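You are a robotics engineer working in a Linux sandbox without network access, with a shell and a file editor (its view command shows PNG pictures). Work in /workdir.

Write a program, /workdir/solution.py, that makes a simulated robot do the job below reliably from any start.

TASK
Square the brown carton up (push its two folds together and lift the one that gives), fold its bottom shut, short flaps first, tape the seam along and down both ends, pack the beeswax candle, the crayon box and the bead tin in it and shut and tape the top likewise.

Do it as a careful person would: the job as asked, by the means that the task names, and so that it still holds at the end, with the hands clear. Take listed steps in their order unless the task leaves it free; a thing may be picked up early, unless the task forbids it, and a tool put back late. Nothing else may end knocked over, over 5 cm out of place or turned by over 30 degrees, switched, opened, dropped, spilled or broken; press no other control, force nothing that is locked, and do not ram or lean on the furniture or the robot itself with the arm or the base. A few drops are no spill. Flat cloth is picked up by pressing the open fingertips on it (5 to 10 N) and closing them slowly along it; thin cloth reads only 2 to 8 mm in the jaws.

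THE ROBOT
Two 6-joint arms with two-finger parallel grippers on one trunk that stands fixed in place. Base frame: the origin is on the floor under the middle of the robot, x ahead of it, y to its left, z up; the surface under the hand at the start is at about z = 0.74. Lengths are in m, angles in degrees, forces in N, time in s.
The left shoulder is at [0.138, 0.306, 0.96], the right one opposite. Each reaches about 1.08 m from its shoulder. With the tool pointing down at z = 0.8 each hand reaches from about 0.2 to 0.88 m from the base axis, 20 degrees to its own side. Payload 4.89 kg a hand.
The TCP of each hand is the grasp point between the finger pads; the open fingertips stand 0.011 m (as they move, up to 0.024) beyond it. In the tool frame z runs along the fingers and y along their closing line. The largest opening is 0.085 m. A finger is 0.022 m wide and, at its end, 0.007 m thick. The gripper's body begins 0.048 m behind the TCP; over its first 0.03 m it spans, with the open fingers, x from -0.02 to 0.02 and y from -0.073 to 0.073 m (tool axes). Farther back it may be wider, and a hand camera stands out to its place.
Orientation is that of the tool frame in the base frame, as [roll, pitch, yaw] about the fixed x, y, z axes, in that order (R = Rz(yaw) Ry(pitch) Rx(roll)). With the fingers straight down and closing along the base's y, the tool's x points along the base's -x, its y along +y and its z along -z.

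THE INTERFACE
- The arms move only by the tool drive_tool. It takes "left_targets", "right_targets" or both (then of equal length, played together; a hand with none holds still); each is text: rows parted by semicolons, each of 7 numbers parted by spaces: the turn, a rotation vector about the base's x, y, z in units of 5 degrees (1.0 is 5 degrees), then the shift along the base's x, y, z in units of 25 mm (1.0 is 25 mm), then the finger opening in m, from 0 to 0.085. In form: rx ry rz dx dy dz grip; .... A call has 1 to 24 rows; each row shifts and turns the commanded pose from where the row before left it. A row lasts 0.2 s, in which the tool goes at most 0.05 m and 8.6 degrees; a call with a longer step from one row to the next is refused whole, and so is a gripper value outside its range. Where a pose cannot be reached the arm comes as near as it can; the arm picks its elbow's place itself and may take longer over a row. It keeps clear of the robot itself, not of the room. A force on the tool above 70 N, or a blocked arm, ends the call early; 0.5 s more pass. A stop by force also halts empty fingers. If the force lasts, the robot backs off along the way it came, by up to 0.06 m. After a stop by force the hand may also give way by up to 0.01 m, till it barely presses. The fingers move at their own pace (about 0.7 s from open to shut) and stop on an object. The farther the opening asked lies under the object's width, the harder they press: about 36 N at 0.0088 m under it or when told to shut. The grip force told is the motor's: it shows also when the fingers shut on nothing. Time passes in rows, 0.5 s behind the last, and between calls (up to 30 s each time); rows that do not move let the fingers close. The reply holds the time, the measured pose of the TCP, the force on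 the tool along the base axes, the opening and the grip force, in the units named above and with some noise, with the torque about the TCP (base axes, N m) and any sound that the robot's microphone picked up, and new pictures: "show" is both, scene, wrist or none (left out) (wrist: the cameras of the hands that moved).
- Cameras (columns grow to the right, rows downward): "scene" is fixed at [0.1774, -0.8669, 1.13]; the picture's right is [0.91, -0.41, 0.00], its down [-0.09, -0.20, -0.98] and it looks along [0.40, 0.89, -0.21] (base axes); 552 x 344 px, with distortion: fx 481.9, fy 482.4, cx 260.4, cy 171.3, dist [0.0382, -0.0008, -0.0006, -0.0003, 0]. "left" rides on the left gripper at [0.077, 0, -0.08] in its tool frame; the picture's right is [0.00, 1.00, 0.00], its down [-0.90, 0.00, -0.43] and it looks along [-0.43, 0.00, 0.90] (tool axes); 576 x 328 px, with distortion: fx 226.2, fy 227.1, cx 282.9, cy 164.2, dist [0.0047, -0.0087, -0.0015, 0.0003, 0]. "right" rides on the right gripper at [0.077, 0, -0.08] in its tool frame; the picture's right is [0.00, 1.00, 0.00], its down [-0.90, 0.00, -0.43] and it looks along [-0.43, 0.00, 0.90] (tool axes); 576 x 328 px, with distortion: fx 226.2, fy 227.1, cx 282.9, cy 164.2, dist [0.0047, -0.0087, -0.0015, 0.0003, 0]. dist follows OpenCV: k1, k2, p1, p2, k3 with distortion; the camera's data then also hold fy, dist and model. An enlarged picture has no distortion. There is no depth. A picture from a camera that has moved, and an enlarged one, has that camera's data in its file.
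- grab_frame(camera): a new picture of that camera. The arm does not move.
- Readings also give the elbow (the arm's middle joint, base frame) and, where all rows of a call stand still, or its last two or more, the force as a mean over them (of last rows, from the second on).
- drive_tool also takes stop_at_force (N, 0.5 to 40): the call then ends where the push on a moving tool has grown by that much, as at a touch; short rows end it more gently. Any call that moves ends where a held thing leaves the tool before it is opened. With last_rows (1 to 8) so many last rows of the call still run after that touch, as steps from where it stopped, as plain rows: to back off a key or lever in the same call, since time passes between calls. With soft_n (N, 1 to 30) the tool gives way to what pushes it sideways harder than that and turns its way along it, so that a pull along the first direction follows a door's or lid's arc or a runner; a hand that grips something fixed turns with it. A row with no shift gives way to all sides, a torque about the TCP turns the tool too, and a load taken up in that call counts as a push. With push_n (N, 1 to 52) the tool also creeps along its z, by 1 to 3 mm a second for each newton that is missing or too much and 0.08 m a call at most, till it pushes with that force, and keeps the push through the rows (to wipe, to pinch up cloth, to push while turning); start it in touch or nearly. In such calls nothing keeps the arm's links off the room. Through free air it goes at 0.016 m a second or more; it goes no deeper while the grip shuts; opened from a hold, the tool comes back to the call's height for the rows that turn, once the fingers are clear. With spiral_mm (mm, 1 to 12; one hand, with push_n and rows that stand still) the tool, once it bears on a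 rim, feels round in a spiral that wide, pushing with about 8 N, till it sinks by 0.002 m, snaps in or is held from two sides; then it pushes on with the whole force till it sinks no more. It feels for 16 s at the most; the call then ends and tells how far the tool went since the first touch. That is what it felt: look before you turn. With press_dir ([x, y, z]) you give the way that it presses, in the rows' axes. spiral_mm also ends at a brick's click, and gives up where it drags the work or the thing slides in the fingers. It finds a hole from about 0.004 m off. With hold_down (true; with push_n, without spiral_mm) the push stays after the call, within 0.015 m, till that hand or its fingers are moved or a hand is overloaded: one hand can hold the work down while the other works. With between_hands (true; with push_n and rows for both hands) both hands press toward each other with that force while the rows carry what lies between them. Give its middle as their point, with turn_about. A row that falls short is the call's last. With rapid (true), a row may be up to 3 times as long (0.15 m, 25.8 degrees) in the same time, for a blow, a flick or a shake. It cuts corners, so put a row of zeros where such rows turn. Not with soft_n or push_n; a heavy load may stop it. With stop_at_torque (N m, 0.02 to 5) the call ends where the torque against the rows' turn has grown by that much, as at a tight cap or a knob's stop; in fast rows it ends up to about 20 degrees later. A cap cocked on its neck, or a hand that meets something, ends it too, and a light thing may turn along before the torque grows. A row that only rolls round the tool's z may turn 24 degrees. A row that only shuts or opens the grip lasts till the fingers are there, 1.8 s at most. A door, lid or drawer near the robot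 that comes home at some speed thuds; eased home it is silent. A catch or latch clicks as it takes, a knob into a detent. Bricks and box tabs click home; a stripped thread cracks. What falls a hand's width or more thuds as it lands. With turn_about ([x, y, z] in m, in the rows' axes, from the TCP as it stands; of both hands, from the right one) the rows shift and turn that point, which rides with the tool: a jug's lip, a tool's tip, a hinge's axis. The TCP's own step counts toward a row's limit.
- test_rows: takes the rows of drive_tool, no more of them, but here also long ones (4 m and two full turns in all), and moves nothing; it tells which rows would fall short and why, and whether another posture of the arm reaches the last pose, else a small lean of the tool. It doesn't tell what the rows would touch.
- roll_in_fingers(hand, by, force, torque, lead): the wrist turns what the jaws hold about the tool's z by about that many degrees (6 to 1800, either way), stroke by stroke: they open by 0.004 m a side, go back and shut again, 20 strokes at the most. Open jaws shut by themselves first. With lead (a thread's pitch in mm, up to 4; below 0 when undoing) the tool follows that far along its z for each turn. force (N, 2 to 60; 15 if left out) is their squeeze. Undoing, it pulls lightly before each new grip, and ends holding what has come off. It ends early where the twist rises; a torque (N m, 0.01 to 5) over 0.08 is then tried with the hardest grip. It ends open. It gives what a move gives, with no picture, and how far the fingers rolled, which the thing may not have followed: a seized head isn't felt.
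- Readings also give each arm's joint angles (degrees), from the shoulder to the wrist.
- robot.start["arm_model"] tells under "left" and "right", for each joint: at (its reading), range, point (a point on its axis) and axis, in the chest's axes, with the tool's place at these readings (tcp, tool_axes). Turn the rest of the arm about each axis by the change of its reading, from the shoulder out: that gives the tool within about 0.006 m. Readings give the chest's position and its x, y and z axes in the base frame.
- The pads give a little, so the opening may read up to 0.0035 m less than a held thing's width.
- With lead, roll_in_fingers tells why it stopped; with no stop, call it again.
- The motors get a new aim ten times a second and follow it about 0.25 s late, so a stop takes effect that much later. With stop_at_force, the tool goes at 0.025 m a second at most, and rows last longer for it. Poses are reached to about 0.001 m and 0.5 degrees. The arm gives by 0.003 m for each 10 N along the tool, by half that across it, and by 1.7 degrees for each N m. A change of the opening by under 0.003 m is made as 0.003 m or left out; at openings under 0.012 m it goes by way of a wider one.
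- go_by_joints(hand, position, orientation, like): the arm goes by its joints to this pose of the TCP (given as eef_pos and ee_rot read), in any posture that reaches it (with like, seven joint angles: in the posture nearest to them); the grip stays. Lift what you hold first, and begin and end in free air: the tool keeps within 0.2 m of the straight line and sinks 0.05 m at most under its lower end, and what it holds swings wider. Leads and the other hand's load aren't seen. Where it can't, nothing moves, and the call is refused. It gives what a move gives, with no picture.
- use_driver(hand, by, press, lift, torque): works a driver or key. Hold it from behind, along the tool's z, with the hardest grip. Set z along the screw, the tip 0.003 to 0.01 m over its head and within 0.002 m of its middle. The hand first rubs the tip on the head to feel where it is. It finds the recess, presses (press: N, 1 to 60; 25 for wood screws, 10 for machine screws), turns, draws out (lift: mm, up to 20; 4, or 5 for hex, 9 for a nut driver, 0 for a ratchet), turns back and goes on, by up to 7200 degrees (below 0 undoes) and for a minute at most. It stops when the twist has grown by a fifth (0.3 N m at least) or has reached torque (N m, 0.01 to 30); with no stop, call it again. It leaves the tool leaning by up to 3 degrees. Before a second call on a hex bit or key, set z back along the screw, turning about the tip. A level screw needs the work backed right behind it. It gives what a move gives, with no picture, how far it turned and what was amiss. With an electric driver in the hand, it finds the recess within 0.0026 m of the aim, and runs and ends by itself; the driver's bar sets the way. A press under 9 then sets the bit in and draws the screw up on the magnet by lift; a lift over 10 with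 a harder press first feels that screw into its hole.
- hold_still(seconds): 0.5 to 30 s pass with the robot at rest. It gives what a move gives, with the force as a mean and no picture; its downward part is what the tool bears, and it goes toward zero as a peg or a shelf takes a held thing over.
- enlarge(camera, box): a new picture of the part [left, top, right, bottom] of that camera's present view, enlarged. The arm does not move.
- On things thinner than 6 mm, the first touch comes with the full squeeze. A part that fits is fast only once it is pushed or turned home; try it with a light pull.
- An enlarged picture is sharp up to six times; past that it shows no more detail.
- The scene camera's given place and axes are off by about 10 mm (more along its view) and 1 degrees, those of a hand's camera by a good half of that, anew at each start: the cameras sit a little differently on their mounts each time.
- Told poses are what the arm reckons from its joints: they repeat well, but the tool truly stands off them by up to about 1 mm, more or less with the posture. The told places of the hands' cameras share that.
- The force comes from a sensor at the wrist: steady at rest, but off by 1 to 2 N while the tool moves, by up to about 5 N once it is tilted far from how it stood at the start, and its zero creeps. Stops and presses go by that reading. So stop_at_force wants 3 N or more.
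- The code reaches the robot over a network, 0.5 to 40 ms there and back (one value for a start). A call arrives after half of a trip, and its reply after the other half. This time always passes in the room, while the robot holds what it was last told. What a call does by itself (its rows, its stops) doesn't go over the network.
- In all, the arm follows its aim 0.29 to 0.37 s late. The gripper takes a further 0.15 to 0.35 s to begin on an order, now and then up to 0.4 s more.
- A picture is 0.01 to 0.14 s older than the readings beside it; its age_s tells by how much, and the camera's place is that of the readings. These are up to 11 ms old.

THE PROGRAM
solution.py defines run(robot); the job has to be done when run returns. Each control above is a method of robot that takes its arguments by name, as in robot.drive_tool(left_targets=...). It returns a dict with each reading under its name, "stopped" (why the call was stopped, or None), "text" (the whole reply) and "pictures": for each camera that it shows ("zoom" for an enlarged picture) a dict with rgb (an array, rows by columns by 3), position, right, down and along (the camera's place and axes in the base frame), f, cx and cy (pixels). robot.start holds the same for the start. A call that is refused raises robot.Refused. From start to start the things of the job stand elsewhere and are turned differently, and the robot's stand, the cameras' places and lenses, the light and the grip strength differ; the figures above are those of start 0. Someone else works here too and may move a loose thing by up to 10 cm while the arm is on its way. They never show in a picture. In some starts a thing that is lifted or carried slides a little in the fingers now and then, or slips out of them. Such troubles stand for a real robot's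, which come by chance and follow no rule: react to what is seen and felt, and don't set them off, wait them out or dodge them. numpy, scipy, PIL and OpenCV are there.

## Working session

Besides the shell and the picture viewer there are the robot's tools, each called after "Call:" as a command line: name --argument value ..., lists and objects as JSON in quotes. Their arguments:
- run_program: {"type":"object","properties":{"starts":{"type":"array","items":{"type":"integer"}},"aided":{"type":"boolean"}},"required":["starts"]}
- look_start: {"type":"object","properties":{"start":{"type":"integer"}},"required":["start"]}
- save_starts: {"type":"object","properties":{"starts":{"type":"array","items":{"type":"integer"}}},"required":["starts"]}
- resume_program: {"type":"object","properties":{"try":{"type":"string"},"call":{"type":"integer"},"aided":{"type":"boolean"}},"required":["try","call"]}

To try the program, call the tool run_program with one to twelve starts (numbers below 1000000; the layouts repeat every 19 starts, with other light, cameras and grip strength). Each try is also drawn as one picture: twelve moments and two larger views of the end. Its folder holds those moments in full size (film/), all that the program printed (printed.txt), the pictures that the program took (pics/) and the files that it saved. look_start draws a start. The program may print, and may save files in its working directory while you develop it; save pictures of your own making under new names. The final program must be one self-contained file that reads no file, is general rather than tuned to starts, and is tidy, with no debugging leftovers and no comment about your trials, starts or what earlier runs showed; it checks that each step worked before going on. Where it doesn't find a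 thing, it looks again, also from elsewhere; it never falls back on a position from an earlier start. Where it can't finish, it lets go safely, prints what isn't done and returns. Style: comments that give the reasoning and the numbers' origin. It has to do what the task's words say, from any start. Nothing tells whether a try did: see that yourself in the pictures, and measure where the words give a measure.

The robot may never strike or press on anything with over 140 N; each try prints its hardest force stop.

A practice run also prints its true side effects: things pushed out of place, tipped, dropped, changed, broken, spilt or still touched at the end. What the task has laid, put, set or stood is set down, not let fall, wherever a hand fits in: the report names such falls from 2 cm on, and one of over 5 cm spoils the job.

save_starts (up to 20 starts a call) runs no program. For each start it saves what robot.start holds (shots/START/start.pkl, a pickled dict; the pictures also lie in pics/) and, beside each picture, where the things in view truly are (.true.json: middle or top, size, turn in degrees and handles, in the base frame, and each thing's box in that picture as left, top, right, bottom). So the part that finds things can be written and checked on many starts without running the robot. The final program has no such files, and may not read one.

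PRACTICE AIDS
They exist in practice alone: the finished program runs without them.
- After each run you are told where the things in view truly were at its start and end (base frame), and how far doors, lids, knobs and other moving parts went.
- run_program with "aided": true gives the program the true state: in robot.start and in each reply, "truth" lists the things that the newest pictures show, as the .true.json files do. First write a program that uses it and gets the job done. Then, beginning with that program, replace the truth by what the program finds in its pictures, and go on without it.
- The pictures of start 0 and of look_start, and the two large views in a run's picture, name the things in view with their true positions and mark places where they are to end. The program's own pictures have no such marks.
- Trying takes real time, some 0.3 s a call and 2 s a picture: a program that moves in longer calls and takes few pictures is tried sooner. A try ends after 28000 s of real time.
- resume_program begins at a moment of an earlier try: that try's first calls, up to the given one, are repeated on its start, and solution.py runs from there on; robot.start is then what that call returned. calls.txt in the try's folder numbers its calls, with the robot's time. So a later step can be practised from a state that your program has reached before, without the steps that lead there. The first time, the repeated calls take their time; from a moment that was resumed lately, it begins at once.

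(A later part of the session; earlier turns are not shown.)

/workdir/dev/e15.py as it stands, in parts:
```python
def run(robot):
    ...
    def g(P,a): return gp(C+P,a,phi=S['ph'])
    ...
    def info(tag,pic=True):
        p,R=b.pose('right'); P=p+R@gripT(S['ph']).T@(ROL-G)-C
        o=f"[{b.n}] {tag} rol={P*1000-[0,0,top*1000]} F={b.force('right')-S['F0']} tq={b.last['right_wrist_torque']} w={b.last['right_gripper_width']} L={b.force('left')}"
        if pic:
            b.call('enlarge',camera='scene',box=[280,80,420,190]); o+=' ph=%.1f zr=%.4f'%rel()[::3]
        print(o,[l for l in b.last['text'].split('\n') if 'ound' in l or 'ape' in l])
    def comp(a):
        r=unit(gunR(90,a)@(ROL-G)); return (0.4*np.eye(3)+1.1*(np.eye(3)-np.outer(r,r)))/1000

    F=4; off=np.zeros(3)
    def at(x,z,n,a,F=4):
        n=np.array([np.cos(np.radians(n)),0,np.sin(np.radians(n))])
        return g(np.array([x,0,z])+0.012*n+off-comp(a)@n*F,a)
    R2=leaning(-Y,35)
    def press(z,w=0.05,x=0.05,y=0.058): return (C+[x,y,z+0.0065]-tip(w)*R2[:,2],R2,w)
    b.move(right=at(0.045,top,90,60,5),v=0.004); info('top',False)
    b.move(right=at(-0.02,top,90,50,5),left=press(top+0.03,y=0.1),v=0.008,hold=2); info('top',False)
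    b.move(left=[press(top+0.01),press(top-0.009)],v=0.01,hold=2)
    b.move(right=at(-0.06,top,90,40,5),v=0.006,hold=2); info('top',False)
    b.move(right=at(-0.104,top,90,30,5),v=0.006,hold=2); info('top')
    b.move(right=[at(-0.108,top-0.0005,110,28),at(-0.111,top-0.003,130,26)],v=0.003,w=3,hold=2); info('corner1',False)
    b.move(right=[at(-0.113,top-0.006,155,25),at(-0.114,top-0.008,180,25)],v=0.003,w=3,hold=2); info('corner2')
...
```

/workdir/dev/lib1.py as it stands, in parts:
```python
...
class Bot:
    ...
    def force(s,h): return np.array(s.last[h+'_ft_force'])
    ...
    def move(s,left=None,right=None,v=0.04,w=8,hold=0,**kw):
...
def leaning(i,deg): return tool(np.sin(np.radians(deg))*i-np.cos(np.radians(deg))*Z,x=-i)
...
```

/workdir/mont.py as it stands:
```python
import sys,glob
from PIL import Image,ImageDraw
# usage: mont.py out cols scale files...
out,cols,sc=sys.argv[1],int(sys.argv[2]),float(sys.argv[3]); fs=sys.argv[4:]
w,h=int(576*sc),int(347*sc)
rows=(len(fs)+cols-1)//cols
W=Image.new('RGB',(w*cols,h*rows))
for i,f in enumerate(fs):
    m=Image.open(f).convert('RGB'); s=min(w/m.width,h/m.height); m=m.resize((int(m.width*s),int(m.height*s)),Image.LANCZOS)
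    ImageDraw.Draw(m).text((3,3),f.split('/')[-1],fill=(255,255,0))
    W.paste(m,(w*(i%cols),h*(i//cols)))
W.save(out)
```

Call:
resume_program --try "023_start14" --call 74 --aided true

```text
start 14: the program ran to its end; ended at 162 s after 23 calls; force stops 0; side effects: parcel front bottom is still touched; parcel gun is still touched; picture: runs/024_start14/film.png
truly, at the start (base frame, m): brown carton middle [0.712, 0.116, 0.742], turned -90.0 degrees; beeswax candle middle [0.802, 0.424, 0.765], turned 101.0 degrees; brown carton inside top [0.667, 0.115, 0.818], turned -90.0 degrees; crayon box middle [0.716, 0.407, 0.763], turned 101.0 degrees; bead tin middle [0.63, 0.39, 0.763], turned 101.0 degrees; brown carton back bottom flap middle [0.624, -0.035, 0.751], turned to 0.0 degrees (shut 90.0, open 0.0); brown carton right bottom flap middle [0.628, -0.07, 0.744], turned to -0.0 degrees (shut 90.0, open 0.0); brown carton back wall middle [0.713, -0.034, 0.751], turned to 178.0 degrees (shut 90.0, open 0.0); brown carton front bottom flap middle [0.623, 0.115, 0.742], turned to 0.0 degrees (shut 90.0, open 0.0); brown carton left bottom flap middle [0.627, 0.15, 0.748], turned to 0.0 degrees (shut 90.0, open 0.0); red project board middle [0.716, 0.407, 0.744], turned 101.0 degrees; brown carton left wall middle [0.712, 0.151, 0.748], turned to 2.0 degrees (shut 90.0, open 0.0); brown carton back top flap middle [0.802, -0.034, 0.751], turned to 0.0 degrees (shut 90.0, open 0.0); blue tape gun middle [0.669, -0.248, 0.769], turned -11.0 degrees; brown carton front top flap middle [0.801, 0.116, 0.742], turned to 0.0 degrees (shut 90.0, open 0.0); brown carton left top flap middle [0.797, 0.151, 0.748], turned to 0.0 degrees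 (shut 90.0, open 0.0)
truly, at the end (base frame, m): brown carton middle [0.653, 0.125, 0.866], turned -167.0 degrees; beeswax candle middle [0.802, 0.424, 0.765], turned 101.0 degrees; brown carton inside top [0.671, 0.05, 0.911], turned -167.0 degrees; crayon box middle [0.716, 0.407, 0.763], turned 101.0 degrees; bead tin middle [0.63, 0.39, 0.763], turned 101.0 degrees; brown carton front bottom flap middle [0.662, 0.088, 0.917], turned to 90.2 degrees (shut 90.0, open 0.0); blue tape gun middle [0.463, 0.048, 1.004], turned -34.0 degrees; brown carton left bottom flap middle [0.742, 0.067, 0.913], turned to 89.9 degrees (shut 90.0, open 0.0); brown carton back bottom flap middle [0.678, 0.012, 0.917], turned to 90.1 degrees (shut 90.0, open 0.0); brown carton left wall middle [0.779, 0.076, 0.866], turned to 89.4 degrees (shut 90.0, open 0.0); brown carton right bottom flap middle [0.598, 0.032, 0.913], turned to 89.9 degrees (shut 90.0, open 0.0); brown carton front top flap middle [0.653, 0.125, 0.778], turned to -0.2 degrees (shut 90.0, open 0.0); brown carton back wall middle [0.687, -0.025, 0.866], turned to 90.6 degrees (shut 90.0, open 0.0); brown carton right wall middle [0.561, 0.024, 0.866], turned to 89.4 degrees (shut 90.0, open 0.0); brown carton left top flap middle [0.779, 0.076, 0.782], turned to 0.0 degrees (shut 90.0, open 0.0); brown carton right top flap middle [0.561, 0.024, 0.782], turned to 0.0 degrees (shut 90.0, open 0.0)
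truly, parts that move: brown carton back bottom flap turns from 90 (shut) to 0 (open) degrees: 0 at the start, 0 to 90.3 on the way, 90.1 at the end; brown carton right bottom flap turns from 90 (shut) to 0 (open) degrees: -0 at the start, -0 to 90 on the way, 89.9 at the end; brown carton back wall turns from 90 (shut) to 0 (open) degrees: 178 at the start, 90.6 to 178 on the way, 90.6 at the end; brown carton front bottom flap turns from 90 (shut) to 0 (open) degrees: 0 at the start, 0 to 90.3 on the way, 90.2 at the end; brown carton left bottom flap turns from 90 (shut) to 0 (open) degrees: 0 at the start, 0 to 90 on the way, 89.9 at the end; brown carton left wall turns from 90 (shut) to 0 (open) degrees: 2 at the start, 2 to 89.4 on the way, 89.4 at the end; brown carton back top flap turns from 90 (shut) to 0 (open) degrees: 0 at the start, 0 to 1.8 on the way, 1.5 at the end; brown carton front top flap turns from 90 (shut) to 0 (open) degrees: 0 at the start, -0.3 to 2 on the way, -0.2 at the end
[1] top rol=[46.2723  0.2804 12.3633] F=[-0.3 -0.6  6.8] tq=[0.07, 0.0, 0.31] w=0.022 L=[ 0.1 -0.7 -1. ] []
[2] top rol=[-19.1924  -0.5877  12.1236] F=[ 0.4 -0.8  7.2] tq=[0.07, -0.09, 0.45] w=0.022 L=[ 0.6 -0.7 -1. ] []
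[4] top rol=[-60.5095  -0.9758  11.9447] F=[ 0.9 -1.1  5.3] tq=[0.03, -0.13, 0.48] w=0.022 L=[-1.2 -0.4 13.5] []
[5] top rol=[-104.8032   -1.0893   11.6618] F=[ 0.1 -0.3  6.1] tq=[-0.06, -0.32, 0.37] w=0.022 L=[-1.  -0.2 13.6] ph=41.1 zr=-0.0186 []
[7] corner1 rol=[-120.0581   -1.5146    5.6387] F=[-4.1 -0.9  5.7] tq=[-0.12, 0.36, 0.47] w=0.022 L=[-0.7 -0.4 13.5] []
[8] corner2 rol=[-122.3204   -0.4622    3.5372] F=[-6.4  0.1 11.8] tq=[-0.07, -0.63, 0.39] w=0.022 L=[-0.5  0.  13.1] ph=41.0 zr=-0.0182 []
[10] wall rol=[-122.8556    2.1612  -11.5732] F=[-15.2   0.6  18.4] tq=[-0.05, -1.15, 0.7] w=0.0255 L=[ 4.6 -1.6 11.1] ph=40.3 zr=-0.0161 []
[12] wall rol=[-120.9709    0.5147  -46.9624] F=[-12.    0.9  14.6] tq=[-0.22, -1.48, 0.67] w=0.0339 L=[ 6.3 -1.8 10.3] ph=38.4 zr=-0.0098 []
   stopped: stopped in row 4 (left hand): the held thing left the tool; the commanded pose is now the 
[14] tilt 40 rol=[-120.3444   -1.5129  -56.222 ] F=[-0.2 -0.3 -1.1] tq=[0.07, 0.61, 0.31] w=0.0231 L=[ 0.2 -1.3  1.1] ph=27.2 zr=0.0287 []
[16] tilt 55 rol=[-121.1647    0.297   -62.3868] F=[-0.4 -0.5  0.2] tq=[0.03, 0.57, 0.3] w=0.022 L=[-0.5 -1.   2.6] ph=28.1 zr=0.0260 []
[18] tilt 70 rol=[-121.6919   -0.4352  -61.7416] F=[-4.2 -1.5  2.8] tq=[0.11, 0.61, 0.14] w=0.022 L=[ 1.6 -0.4  1.9] ph=27.6 zr=0.0276 []
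[20] away rol=[-138.9569    0.4455  -63.6337] F=[ 0.1 -0.7  0. ] tq=[0.12, 0.5, 0.32] w=0.022 L=[ 1.2 -0.6  2. ] ph=28.0 zr=0.0261 []
[22] away rol=[-170.0569    0.7455  -64.0337] F=[ 0.  -0.9  0.4] tq=[0.1, 0.51, 0.32] w=0.022 L=[ 1.2 -0.4  2.2] ph=27.2 zr=0.0281 []
```

```bash
cd /workdir; python3 mont.py m.png 3 1 $(ls runs/024_start14/pics/*.png | tail -9)
```

```text
(no output)
```

View /workdir/m.png

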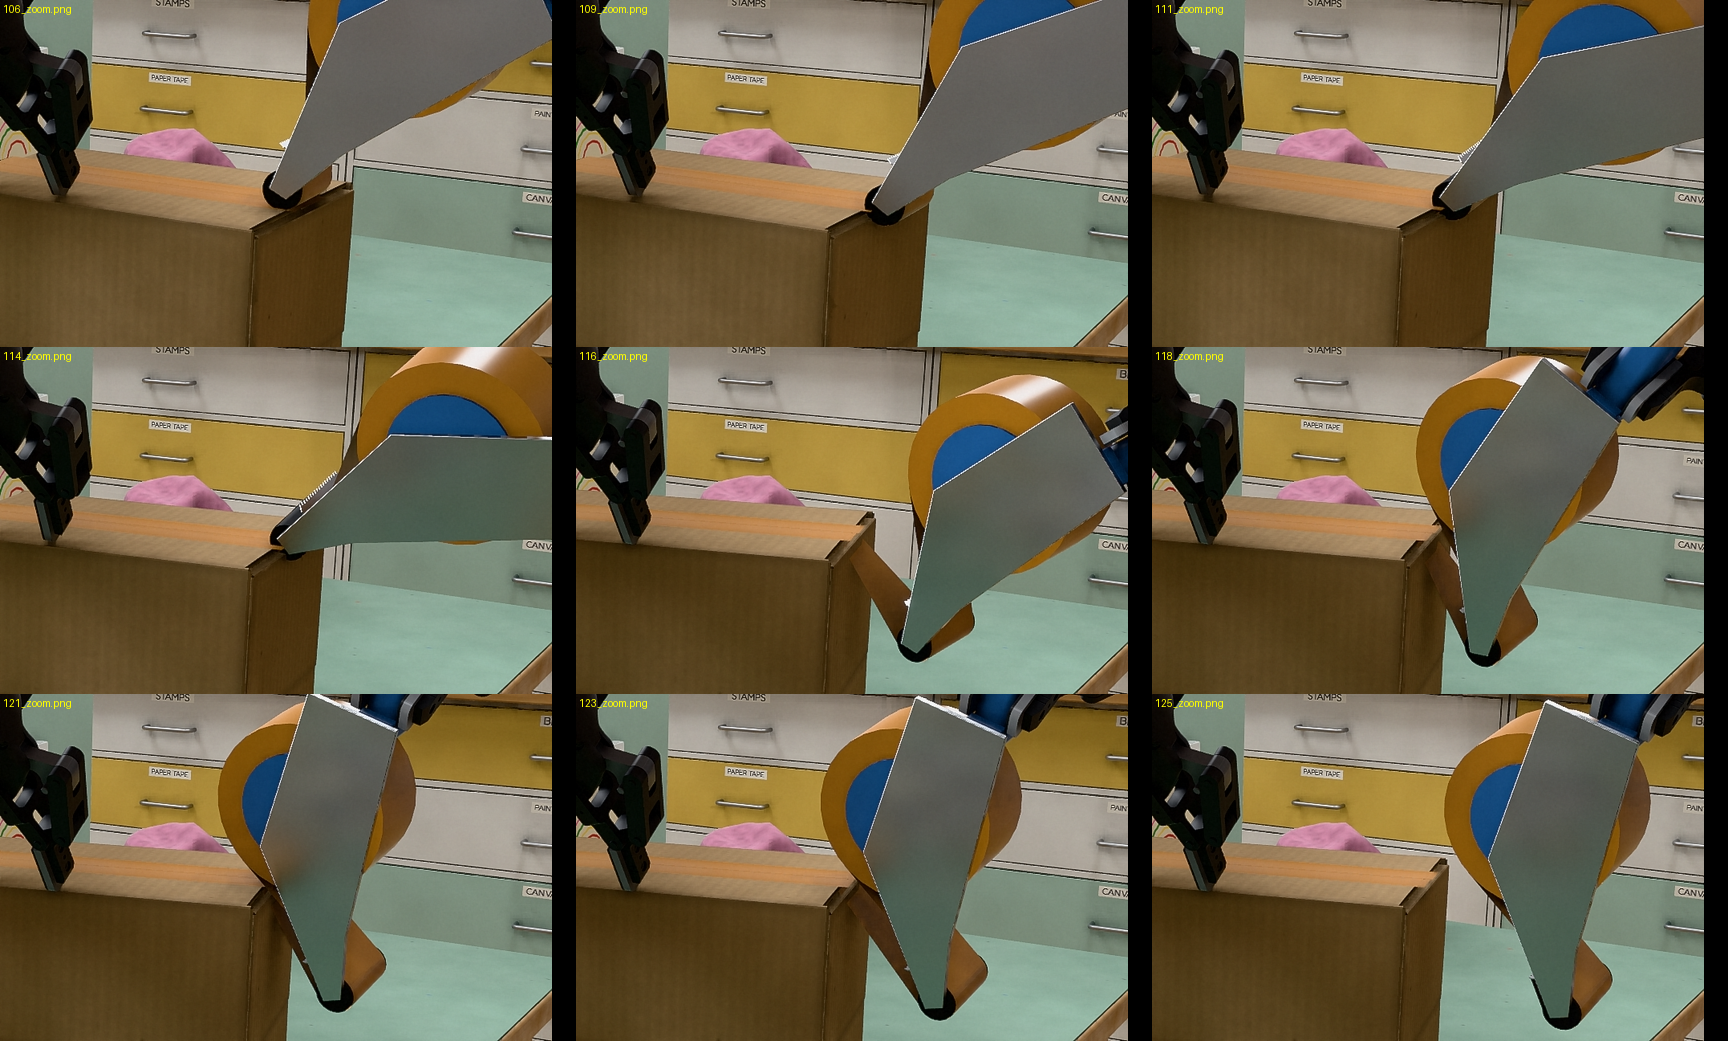

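```bash
cd /workdir; sed -n 74,82p runs/024_start14/calls.txt; python3 - <<'EOF'
s=open('dev/e15.py').read()
head=s[:s.index("    R2=leaning(-Y,35)")]
body='''
    b.cmd['right']=at(-0.104,top,90,30,5)[:2]; b.grip['left']=0.05
    b.move(right=[at(-0.110,top,90,28,3),g([-0.124,0,top+0.007],26),g([-0.132,0,top-0.002],25),g([-0.132,0,top-0.012],25)],v=0.003,w=3,hold=2); info('corner')
    x=-0.1245
    for z in (0.012,0.012,0.025,0.04,0.055,0.068):
        b.move(right=g([x,0,top-z],25),v=0.004,hold=2); info('wall %.4f'%x,z in (0.025,0.055,0.068))
        x+=0.0005*(4+(b.force('right')-S['F0'])[0])
    for a in (40,50,60):
        b.move(right=g([x-0.001,0,top-0.068],a),w=3,hold=2); info('tilt %d'%a)
    b.move(right=g([x-0.004,0,top-0.08],60),v=0.004,hold=2); info('down')
    b.move(right=g([x-0.02,0,top-0.08],60),v=0.004,hold=2); info('away')
    b.move(right=g([x-0.05,0,top-0.08],60),v=0.004,hold=2); info('away')
'''
open('dev/e16.py','w').write(head+body)
EOF
cat dev/lib1.py dev/e16.py > solution.py
```

```text
74 125.9 s grab_frame
75 126.9 s drive_tool
76 131.0 s drive_tool
77 133.4 s drive_tool
78 136.8 s drive_tool
79 140.4 s drive_tool
80 140.5 s enlarge
81 143.3 s drive_tool
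82 145.6 s drive_tool
```

Call:
resume_program --try "024_start14" --call 79 --aided true

```text
start 14: the program ran to its end; ended at 168 s after 23 calls; force stops 0; side effects: parcel front bottom is still touched; parcel gun is still touched; picture: runs/025_start14/film.png
truly, at the start (base frame, m): brown carton middle [0.712, 0.116, 0.742], turned -90.0 degrees; beeswax candle middle [0.802, 0.424, 0.765], turned 101.0 degrees; brown carton inside top [0.667, 0.115, 0.818], turned -90.0 degrees; crayon box middle [0.716, 0.407, 0.763], turned 101.0 degrees; bead tin middle [0.63, 0.39, 0.763], turned 101.0 degrees; brown carton back bottom flap middle [0.624, -0.035, 0.751], turned to 0.0 degrees (shut 90.0, open 0.0); brown carton right bottom flap middle [0.628, -0.07, 0.744], turned to -0.0 degrees (shut 90.0, open 0.0); brown carton back wall middle [0.713, -0.034, 0.751], turned to 178.0 degrees (shut 90.0, open 0.0); brown carton front bottom flap middle [0.623, 0.115, 0.742], turned to 0.0 degrees (shut 90.0, open 0.0); brown carton left bottom flap middle [0.627, 0.15, 0.748], turned to 0.0 degrees (shut 90.0, open 0.0); red project board middle [0.716, 0.407, 0.744], turned 101.0 degrees; brown carton left wall middle [0.712, 0.151, 0.748], turned to 2.0 degrees (shut 90.0, open 0.0); brown carton back top flap middle [0.802, -0.034, 0.751], turned to 0.0 degrees (shut 90.0, open 0.0); blue tape gun middle [0.669, -0.248, 0.769], turned -11.0 degrees; brown carton front top flap middle [0.801, 0.116, 0.742], turned to 0.0 degrees (shut 90.0, open 0.0); brown carton left top flap middle [0.797, 0.151, 0.748], turned to 0.0 degrees (shut 90.0, open 0.0)
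truly, at the end (base frame, m): brown carton middle [0.646, 0.138, 0.866], turned -178.0 degrees; beeswax candle middle [0.802, 0.424, 0.765], turned 101.0 degrees; brown carton inside top [0.65, 0.061, 0.911], turned -178.0 degrees; crayon box middle [0.716, 0.407, 0.763], turned 101.0 degrees; bead tin middle [0.63, 0.39, 0.763], turned 101.0 degrees; brown carton front bottom flap middle [0.648, 0.1, 0.917], turned to 90.2 degrees (shut 90.0, open 0.0); blue tape gun middle [0.436, 0.059, 0.985], turned -2.0 degrees; brown carton left bottom flap middle [0.723, 0.065, 0.913], turned to 89.8 degrees (shut 90.0, open 0.0); brown carton back bottom flap middle [0.65, 0.023, 0.917], turned to 90.0 degrees (shut 90.0, open 0.0); brown carton left wall middle [0.761, 0.066, 0.866], turned to 89.4 degrees (shut 90.0, open 0.0); brown carton right bottom flap middle [0.575, 0.058, 0.913], turned to 89.8 degrees (shut 90.0, open 0.0); brown carton front top flap middle [0.646, 0.137, 0.778], turned to 1.5 degrees (shut 90.0, open 0.0); brown carton back wall middle [0.652, -0.016, 0.866], turned to 90.6 degrees (shut 90.0, open 0.0); brown carton right wall middle [0.537, 0.056, 0.866], turned to 89.4 degrees (shut 90.0, open 0.0); brown carton left top flap middle [0.761, 0.066, 0.781], turned to 0.0 degrees (shut 90.0, open 0.0); brown carton right top flap middle [0.537, 0.056, 0.781], turned to 0.0 degrees (shut 90.0, open 0.0)
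truly, parts that move: brown carton back bottom flap turns from 90 (shut) to 0 (open) degrees: 0 at the start, 0 to 90.3 on the way, 90 at the end; brown carton right bottom flap turns from 90 (shut) to 0 (open) degrees: -0 at the start, -0 to 89.9 on the way, 89.8 at the end; brown carton back wall turns from 90 (shut) to 0 (open) degrees: 178 at the start, 90.6 to 178 on the way, 90.6 at the end; brown carton front bottom flap turns from 90 (shut) to 0 (open) degrees: 0 at the start, 0 to 90.3 on the way, 90.2 at the end; brown carton left bottom flap turns from 90 (shut) to 0 (open) degrees: 0 at the start, 0 to 89.9 on the way, 89.8 at the end; brown carton left wall turns from 90 (shut) to 0 (open) degrees: 2 at the start, 2 to 89.4 on the way, 89.4 at the end; brown carton back top flap turns from 90 (shut) to 0 (open) degrees: 0 at the start, 0 to 0 on the way, 0 at the end; brown carton front top flap turns from 90 (shut) to 0 (open) degrees: 0 at the start, 0 to 1.7 on the way, 1.5 at the end
[1] corner rol=[-131.9233   -0.1454  -11.9852] F=[-0.6 -0.1  0. ] tq=[-0.14, 0.64, 0.3] w=0.022 L=[-1.4 -0.2 13.7] ph=40.8 zr=-0.0177 []
[3] wall -0.1245 rol=[-126.3877    0.1864  -12.2672] F=[-2.9 -0.7  0.3] tq=[-0.06, 0.88, 0.37] w=0.022 L=[-0.9 -0.1 13.5] []
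[4] wall -0.1240 rol=[-125.7392    0.1234  -13.4367] F=[-3.2 -1.5 -0.1] tq=[-0.07, 0.94, 0.36] w=0.022 L=[-0.7 -0.5 13.4] []
[5] wall -0.1236 rol=[-125.6527    0.2787  -25.755 ] F=[-3.5 -0.8  0.8] tq=[-0.13, 1.02, 0.39] w=0.022 L=[-0.5 -0.3 13.4] ph=40.2 zr=-0.0150 []
[7] wall -0.1233 rol=[-125.579    -0.262   -41.1396] F=[-3.8 -1.2 -0.2] tq=[0.01, 0.93, 0.42] w=0.022 L=[-0.6 -0.8 13.4] []
[8] wall -0.1232 rol=[-125.3527    0.1787  -55.955 ] F=[-2.7 -0.5  0.6] tq=[-0.14, 1.07, 0.49] w=0.022 L=[-0.4 -0.7 13.2] ph=40.2 zr=-0.0152 []
[10] wall -0.1226 rol=[-124.779     0.238   -68.8396] F=[-4.8 -0.6  0.7] tq=[-0.14, 1.04, 0.31] w=0.022 L=[-0.3 -0.6 13.3] ph=40.2 zr=-0.0147 []
[12] tilt 40 rol=[-123.7607   -0.643   -67.6999] F=[-0.8 -0.4 -0.2] tq=[-0.03, 0.73, 0.35] w=0.022 L=[-0.4 -0.6 13.7] ph=40.5 zr=-0.0160 []
[14] tilt 50 rol=[-126.3906    0.0244  -67.6415] F=[-7.6 -0.2  2.7] tq=[0.1, 0.95, 0.43] w=0.022 L=[ 0.7 -0.7 13.1] ph=40.2 zr=-0.0151 []
[16] tilt 60 rol=[-131.6812    0.4874  -65.6039] F=[-13.4  -0.7   7.6] tq=[0.13, 1.35, 0.46] w=0.0224 L=[ 5.8 -0.4 10.5] ph=40.0 zr=-0.0142 []
[18] down rol=[-132.8459    1.9723  -74.2836] F=[-15.5  -1.6  13. ] tq=[0.24, 1.08, 0.63] w=0.0224 L=[ 6.8 -0.2 10. ] ph=40.2 zr=-0.0153 []
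[20] away rol=[-142.1512   -1.3276  -79.8945] F=[ 0.2 -1.   0.2] tq=[0.02, 0.59, 0.39] w=0.0224 L=[ 4.6  0.2 11.5] ph=40.1 zr=-0.0151 []
[22] away rol=[-172.1512   -1.3276  -79.9945] F=[-0.1 -0.6 -0.3] tq=[0.05, 0.54, 0.32] w=0.0224 L=[ 4.7 -0.1 11.2] ph=40.1 zr=-0.0151 []
```

```bash
cd /workdir; python3 mont.py m.png 4 0.8 $(ls runs/025_start14/pics/*.png | tail -10)
```

```text
(no output)
```

View /workdir/m.png

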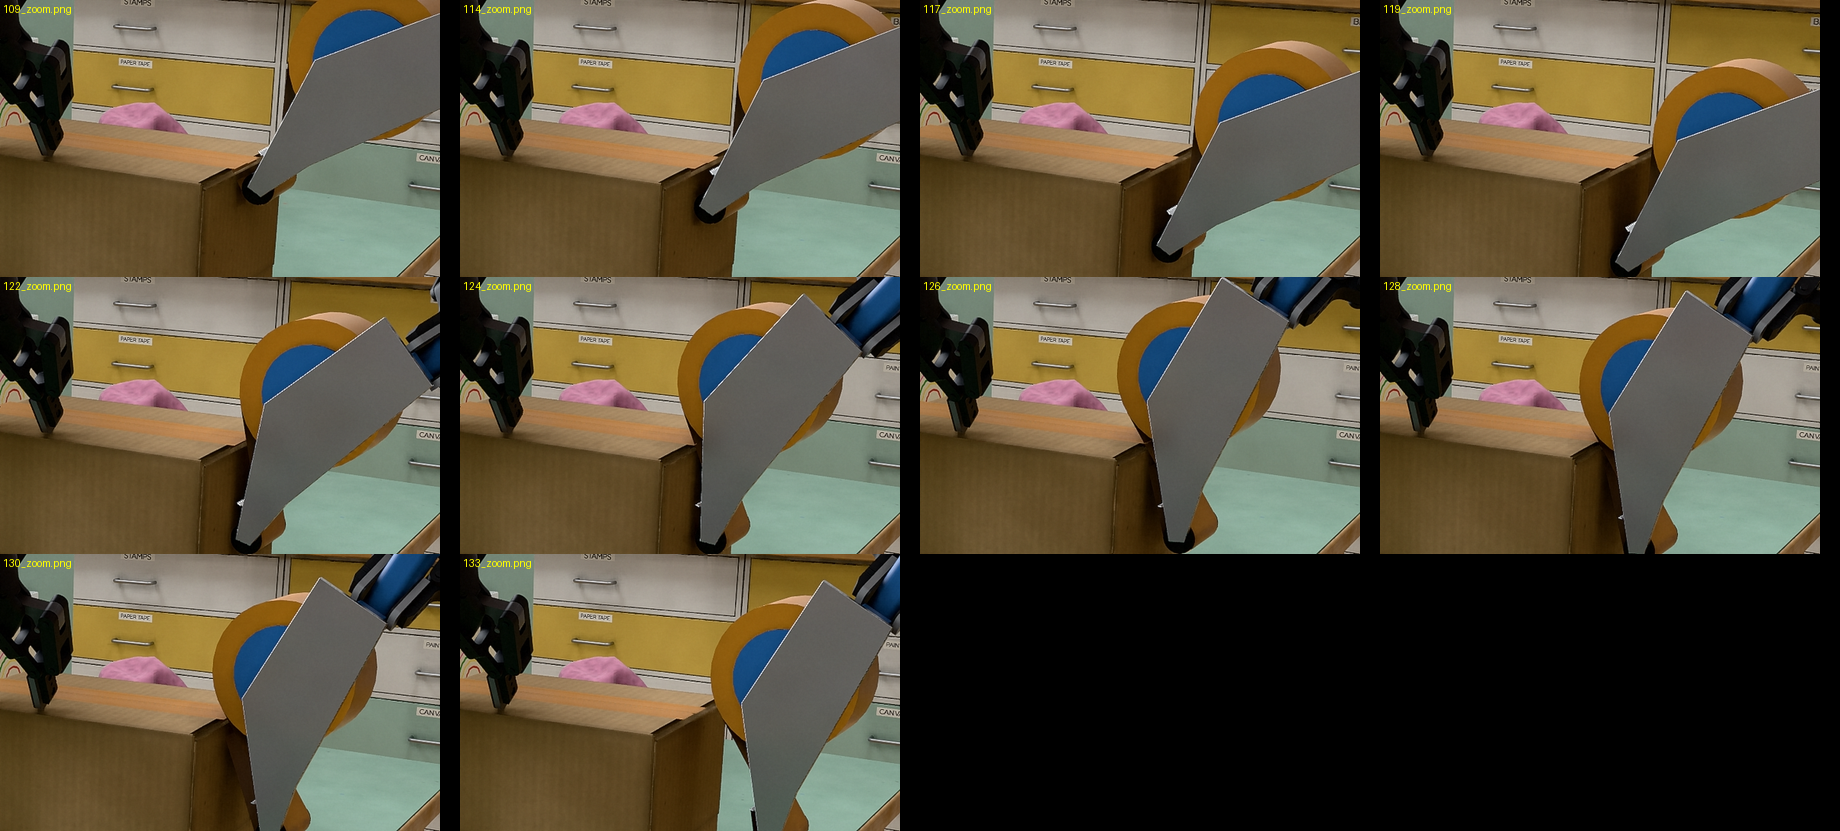

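```bash
cd /workdir; python3 -c "
from PIL import Image
import numpy as np
W=Image.new('RGB',(1500,1250))
for i,n in enumerate(('109','117','122','130','133')):
    m=Image.open('runs/025_start14/pics/%s_zoom.png'%n).crop((200,140,400,347)).resize((500,518),Image.LANCZOS)
    m=Image.fromarray((255*(np.array(m)/255)**0.6).astype('uint8')); W.paste(m,(500*(i%3),520*(i//3)))
W.crop((0,0,1500,1040)).save('m.png')"; tail -1 runs/025_start14/calls.txt
```

```text
102 167.9 s enlarge
```

View /workdir/m.png

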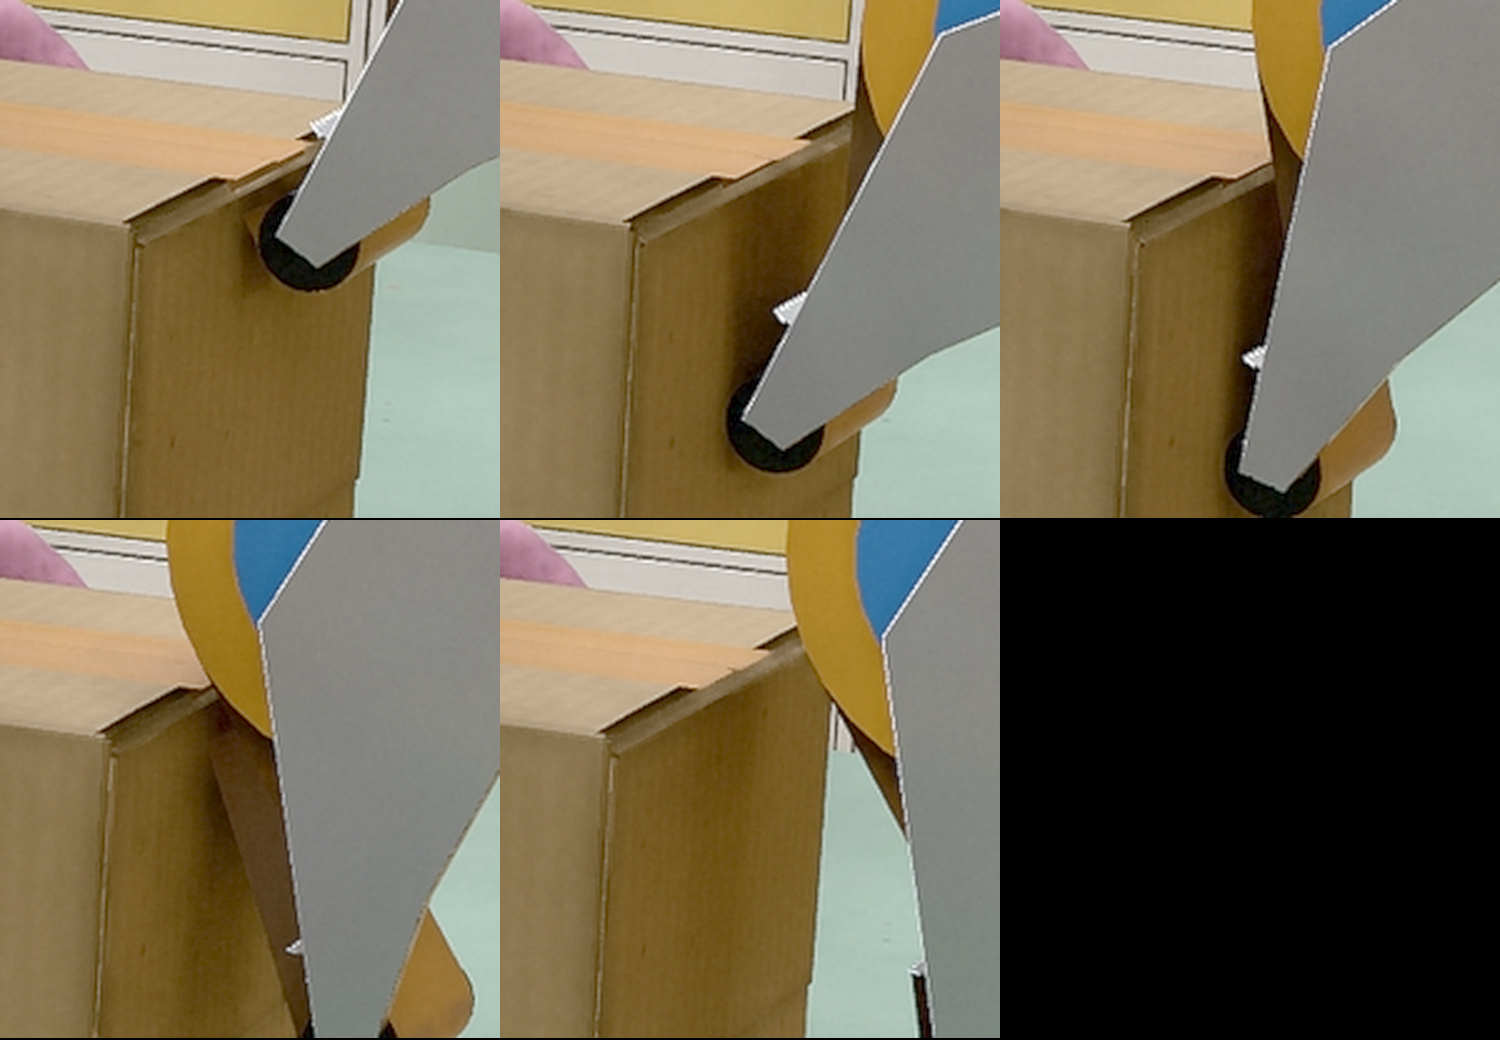

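```bash
cd /workdir; python3 - <<'EOF'
s=open('dev/e15.py').read()
head=s[:s.index("    R2=leaning(-Y,35)")].replace("box=[280,80,420,190]","box=[320,130,410,200]")
body='''
    b.cmd['right']=at(-0.104,top,90,30,5)[:2]; b.grip['left']=0.05
    b.move(right=[at(-0.110,top,90,28,3),g([-0.124,0,top+0.007],26),g([-0.132,0,top-0.002],25),g([-0.132,0,top-0.012],25)],v=0.003,w=3,hold=2)
    for a,Fn in ((25,8),(0,7),(-25,6)):
        b.move(right=g([-0.134,0,top-0.009],a),v=0.006,hold=2); S['F0']=b.force('right')
        x=-0.124
        for z in (0.009,0.009,0.009,0.018,0.03,0.045):
            b.move(right=g([x,0,top-z],a),v=0.003,hold=2); info('wall %.4f'%x,False)
            x+=0.0004*(Fn+(b.force('right')-S['F0'])[0])
        b.move(right=g([-0.145,0,top-0.045],a),v=0.004,hold=2); info('away %d'%a)
'''
open('dev/e16.py','w').write(head+body)
EOF
cat dev/lib1.py dev/e16.py > solution.py
```

```text
(no output)
```

Call:
resume_program --try "024_start14" --call 79 --aided true

```text
start 14: the program crashed; ended at 177 s after 22 calls; force stops 0; side effects: parcel front bottom is still touched; parcel gun is still touched; picture: runs/026_start14/film.png
truly, at the start (base frame, m): brown carton middle [0.712, 0.116, 0.742], turned -90.0 degrees; beeswax candle middle [0.802, 0.424, 0.765], turned 101.0 degrees; brown carton inside top [0.667, 0.115, 0.818], turned -90.0 degrees; crayon box middle [0.716, 0.407, 0.763], turned 101.0 degrees; bead tin middle [0.63, 0.39, 0.763], turned 101.0 degrees; brown carton back bottom flap middle [0.624, -0.035, 0.751], turned to 0.0 degrees (shut 90.0, open 0.0); brown carton right bottom flap middle [0.628, -0.07, 0.744], turned to -0.0 degrees (shut 90.0, open 0.0); brown carton back wall middle [0.713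, -0.034, 0.751], turned to 178.0 degrees (shut 90.0, open 0.0); brown carton front bottom flap middle [0.623, 0.115, 0.742], turned to 0.0 degrees (shut 90.0, open 0.0); brown carton left bottom flap middle [0.627, 0.15, 0.748], turned to 0.0 degrees (shut 90.0, open 0.0); red project board middle [0.716, 0.407, 0.744], turned 101.0 degrees; brown carton left wall middle [0.712, 0.151, 0.748], turned to 2.0 degrees (shut 90.0, open 0.0); brown carton back top flap middle [0.802, -0.034, 0.751], turned to 0.0 degrees (shut 90.0, open 0.0); blue tape gun middle [0.669, -0.248, 0.769], turned -11.0 degrees; brown carton front top flap middle [0.801, 0.116, 0.742], turned to 0.0 degrees (shut 90.0, open 0.0); brown carton left top flap middle [0.797, 0.151, 0.748], turned to 0.0 degrees (shut 90.0, open 0.0)
truly, at the end (base frame, m): brown carton middle [0.639, 0.138, 0.866], turned -178.0 degrees; beeswax candle middle [0.802, 0.424, 0.765], turned 101.0 degrees; brown carton inside top [0.641, 0.062, 0.911], turned -178.0 degrees; crayon box middle [0.716, 0.407, 0.763], turned 101.0 degrees; bead tin middle [0.63, 0.39, 0.763], turned 101.0 degrees; brown carton front bottom flap middle [0.64, 0.1, 0.917], turned to 90.1 degrees (shut 90.0, open 0.0); blue tape gun middle [0.342, 0.061, 0.961], turned -1.0 degrees; brown carton left wall middle [0.753, 0.064, 0.866], turned to 89.4 degrees (shut 90.0, open 0.0); brown carton back bottom flap middle [0.641, 0.023, 0.917], turned to 89.9 degrees (shut 90.0, open 0.0); brown carton right bottom flap middle [0.567, 0.059, 0.913], turned to 89.8 degrees (shut 90.0, open 0.0); brown carton front top flap middle [0.639, 0.137, 0.778], turned to 2.6 degrees (shut 90.0, open 0.0); brown carton back wall middle [0.642, -0.015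, 0.867], turned to 90.6 degrees (shut 90.0, open 0.0); brown carton left top flap middle [0.753, 0.064, 0.781], turned to 0.0 degrees (shut 90.0, open 0.0); brown carton right wall middle [0.529, 0.058, 0.866], turned to 89.4 degrees (shut 90.0, open 0.0); brown carton right top flap middle [0.529, 0.059, 0.782], turned to 0.0 degrees (shut 90.0, open 0.0); leaflet middle [0.979, 0.105, 0.873], turned -88.0 degrees
truly, parts that move: brown carton back bottom flap turns from 90 (shut) to 0 (open) degrees: 0 at the start, 0 to 90.2 on the way, 89.9 at the end; brown carton right bottom flap turns from 90 (shut) to 0 (open) degrees: -0 at the start, -0 to 89.9 on the way, 89.8 at the end; brown carton back wall turns from 90 (shut) to 0 (open) degrees: 178 at the start, 90.6 to 178 on the way, 90.6 at the end; brown carton front bottom flap turns from 90 (shut) to 0 (open) degrees: 0 at the start, 0 to 90.3 on the way, 90.1 at the end; brown carton left bottom flap turns from 90 (shut) to 0 (open) degrees: 0 at the start, 0 to 0 on the way, 0 at the end; brown carton left wall turns from 90 (shut) to 0 (open) degrees: 2 at the start, 2 to 89.4 on the way, 89.4 at the end; brown carton back top flap turns from 90 (shut) to 0 (open) degrees: 0 at the start, 0 to 0 on the way, 0 at the end; brown carton front top flap turns from 90 (shut) to 0 (open) degrees: 0 at the start, 0 to 2.6 on the way, 2.6 at the end
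9] away 25 rol=[-144.5266   -1.1012  -44.0897] F=[ 0.8 -0.2 -0.6] tq=[-0.05, 0.67, 0.46] w=0.0224 L=[ 1.6 -0.7 13. ] ph=39.4 zr=-0.0123 []
   SHORT: ['right hand out of reach, approached as far as the arm can: row 8 (row 8: joint 4 at its end (1 is at the shoulder); short by 0.006 m and 3.0 degrees)']
[12] wall -0.1240 rol=[-133.3434   -1.366   -13.6067] F=[-0.4 -0.2  0.2] tq=[-0.21, 0.67, 0.41] w=0.0224 L=[ 1.2 -0.2 13. ] []
[13] wall -0.1214 rol=[-131.1434   -0.866   -13.3067] F=[-0.2 -0.2  0.6] tq=[-0.26, 0.71, 0.44] w=0.0224 L=[ 1.  -0.5 13. ] []
[14] wall -0.1186 rol=[-127.8434   -1.166   -13.9067] F=[-0.8 -0.5  0. ] tq=[-0.21, 0.65, 0.41] w=0.0224 L=[ 1.1 -0.5 12.8] []
[15] wall -0.1162 rol=[-127.8434   -1.166   -13.9067] F=[-0.8 -0.2  0.4] tq=[-0.24, 0.68, 0.4] w=0.0224 L=[ 1.1 -0.3 13. ] []
[16] wall -0.1137 rol=[-127.8434   -1.166   -13.9067] F=[-1.1  0.1  0.2] tq=[-0.23, 0.66, 0.34] w=0.0224 L=[ 1.2 -0.5 13.1] []
[17] wall -0.1113 rol=[-127.8434   -1.166   -13.9067] F=[-1.1  0.   0.3] tq=[-0.23, 0.67, 0.34] w=0.0224 L=[ 1.  -0.4 12.9] []
[18] away 0 rol=[-161.2285   -0.5202  -13.8469] F=[0.5 0.2 0.7] tq=[-0.27, 0.72, 0.45] w=0.0224 L=[ 1.7 -1.4 13.1] ph=39.9 zr=-0.0139 []
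   SHORT: ['right hand out of reach, approached as far as the arm can: row 1 (row 1: joint 4 at its end (1 is at the shoulder); short by 0.007 m and 3.0 degrees)']
   SHORT: ['right hand out of reach, approached as far as the arm can: row 2 (row 2: joint 4 at its end (1 is at the shoulder); short by 0.004 m and 1.0 degrees)']
Traceback (most recent call last):
  File "solution.py", line 217, in run
    b.move(right=g([x,0,top-z],a),v=0.003,hold=2); info('wall %.4f'%x,False)
    ~~~~~~^^^^^^^^^^^^^^^^^^^^^^^^^^^^^^^^^^^^^^^
  File "solution.py", line 78, in move
    return s.play(paths,**kw)
           ~~~~~~^^^^^^^^^^^^
  File "solution.py", line 49, in play
    r=s.call('drive_tool',**args,**kw)
  File "solution.py", line 31, in call
    return s.take(getattr(s.r,name)(**kw))
                  ~~~~~~~~~~~~~~~~~^^^^^^
Refused: row 1 steps farther than a row can; nothing moved
```

```bash
cd /workdir; cat > gam.py <<'EOF'
import sys,numpy as np
from PIL import Image
m=Image.open(sys.argv[1]); Image.fromarray((255*(np.array(m)/255)**0.6).astype('uint8')).save(sys.argv[1])
EOF
python3 mont.py m.png 3 1 $(ls runs/026_start14/pics/*.png | tail -3); python3 gam.py m.png
```

```text
(no output)
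```

View /workdir/m.png

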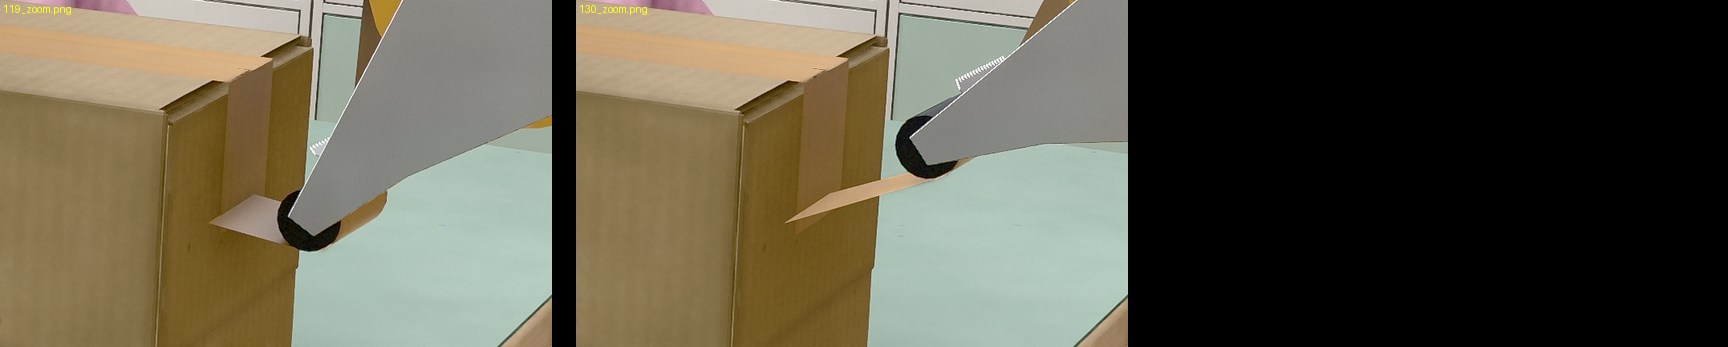

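```bash
cd /workdir; head -8 runs/026_start14/printed.txt; sed -n 79,92p runs/026_start14/calls.txt
```

```text
[3] wall -0.1240 rol=[-126.1136    0.0458   -9.7521] F=[-2.8  0.  -0.1] tq=[-0.1, 0.93, 0.32] w=0.022 L=[-0.8 -0.2 13.5] []
[4] wall -0.1219 rol=[-124.8715    0.109   -11.3104] F=[-3.3  0.  -0.4] tq=[-0.15, 1.11, 0.35] w=0.022 L=[-0.4 -0.5 13.3] []
[5] wall -0.1200 rol=[-123.7391   -0.7378  -12.096 ] F=[-4.1  0.1  0. ] tq=[-0.11, 1.25, 0.52] w=0.022 L=[ 0.5 -1.2 12.9] []
[6] wall -0.1185 rol=[-122.5391   -0.9378  -20.796 ] F=[-6.5 -0.7  0. ] tq=[-0.06, 1.17, 0.36] w=0.0224 L=[ 1. -1. 13.] []
[7] wall -0.1179 rol=[-122.3115   -0.9975  -32.3123] F=[-5.2 -0.1  0. ] tq=[-0.08, 1.23, 0.45] w=0.0224 L=[ 1.2 -0.9 12.9] []
[8] wall -0.1168 rol=[-121.107    -0.5426  -47.6809] F=[-6.2 -0.5  0.4] tq=[-0.13, 1.35, 0.46] w=0.0224 L=[ 1.9 -0.9 12.7] []
[9] away 25 rol=[-144.5266   -1.1012  -44.0897] F=[ 0.8 -0.2 -0.6] tq=[-0.05, 0.67, 0.46] w=0.0224 L=[ 1.6 -0.7 13. ] ph=39.4 zr=-0.0123 []
   SHORT: ['right hand out of reach, approached as far as the arm can: row 8 (row 8: joint 4 at its end (1 is at the shoulder); short by 0.006 m and 3.0 degrees)']
79 140.4 s drive_tool
80 145.5 s drive_tool
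81 146.7 s drive_tool
82 148.5 s drive_tool
83 149.8 s drive_tool
84 151.0 s drive_tool
85 152.8 s drive_tool
86 154.8 s drive_tool
87 157.1 s drive_tool
88 159.7 s drive_tool
89 159.7 s enlarge
90 162.0 s drive_tool
91 163.8 s drive_tool
92 165.0 s drive_tool
```

```bash
cd /workdir
python3 - <<'EOF'
s=open('dev/e15.py').read()
head=s[:s.index("    R2=leaning(-Y,35)")].replace("box=[280,80,420,190]","box=[320,125,450,205]")
body='''
    b.grip['left']=0.05
    for x in (0.16,0.175,0.19,0.205,0.22):
        r=b.move(right=g([-x,0,top-0.045],30),v=0.004,hold=1,stop_at_force=3); info('away %.3f'%x)
    print(r['text'])
'''
open('dev/e16.py','w').write(head+body)
EOF
cat dev/lib1.py dev/e16.py > solution.py
```

```text
(no output)
```

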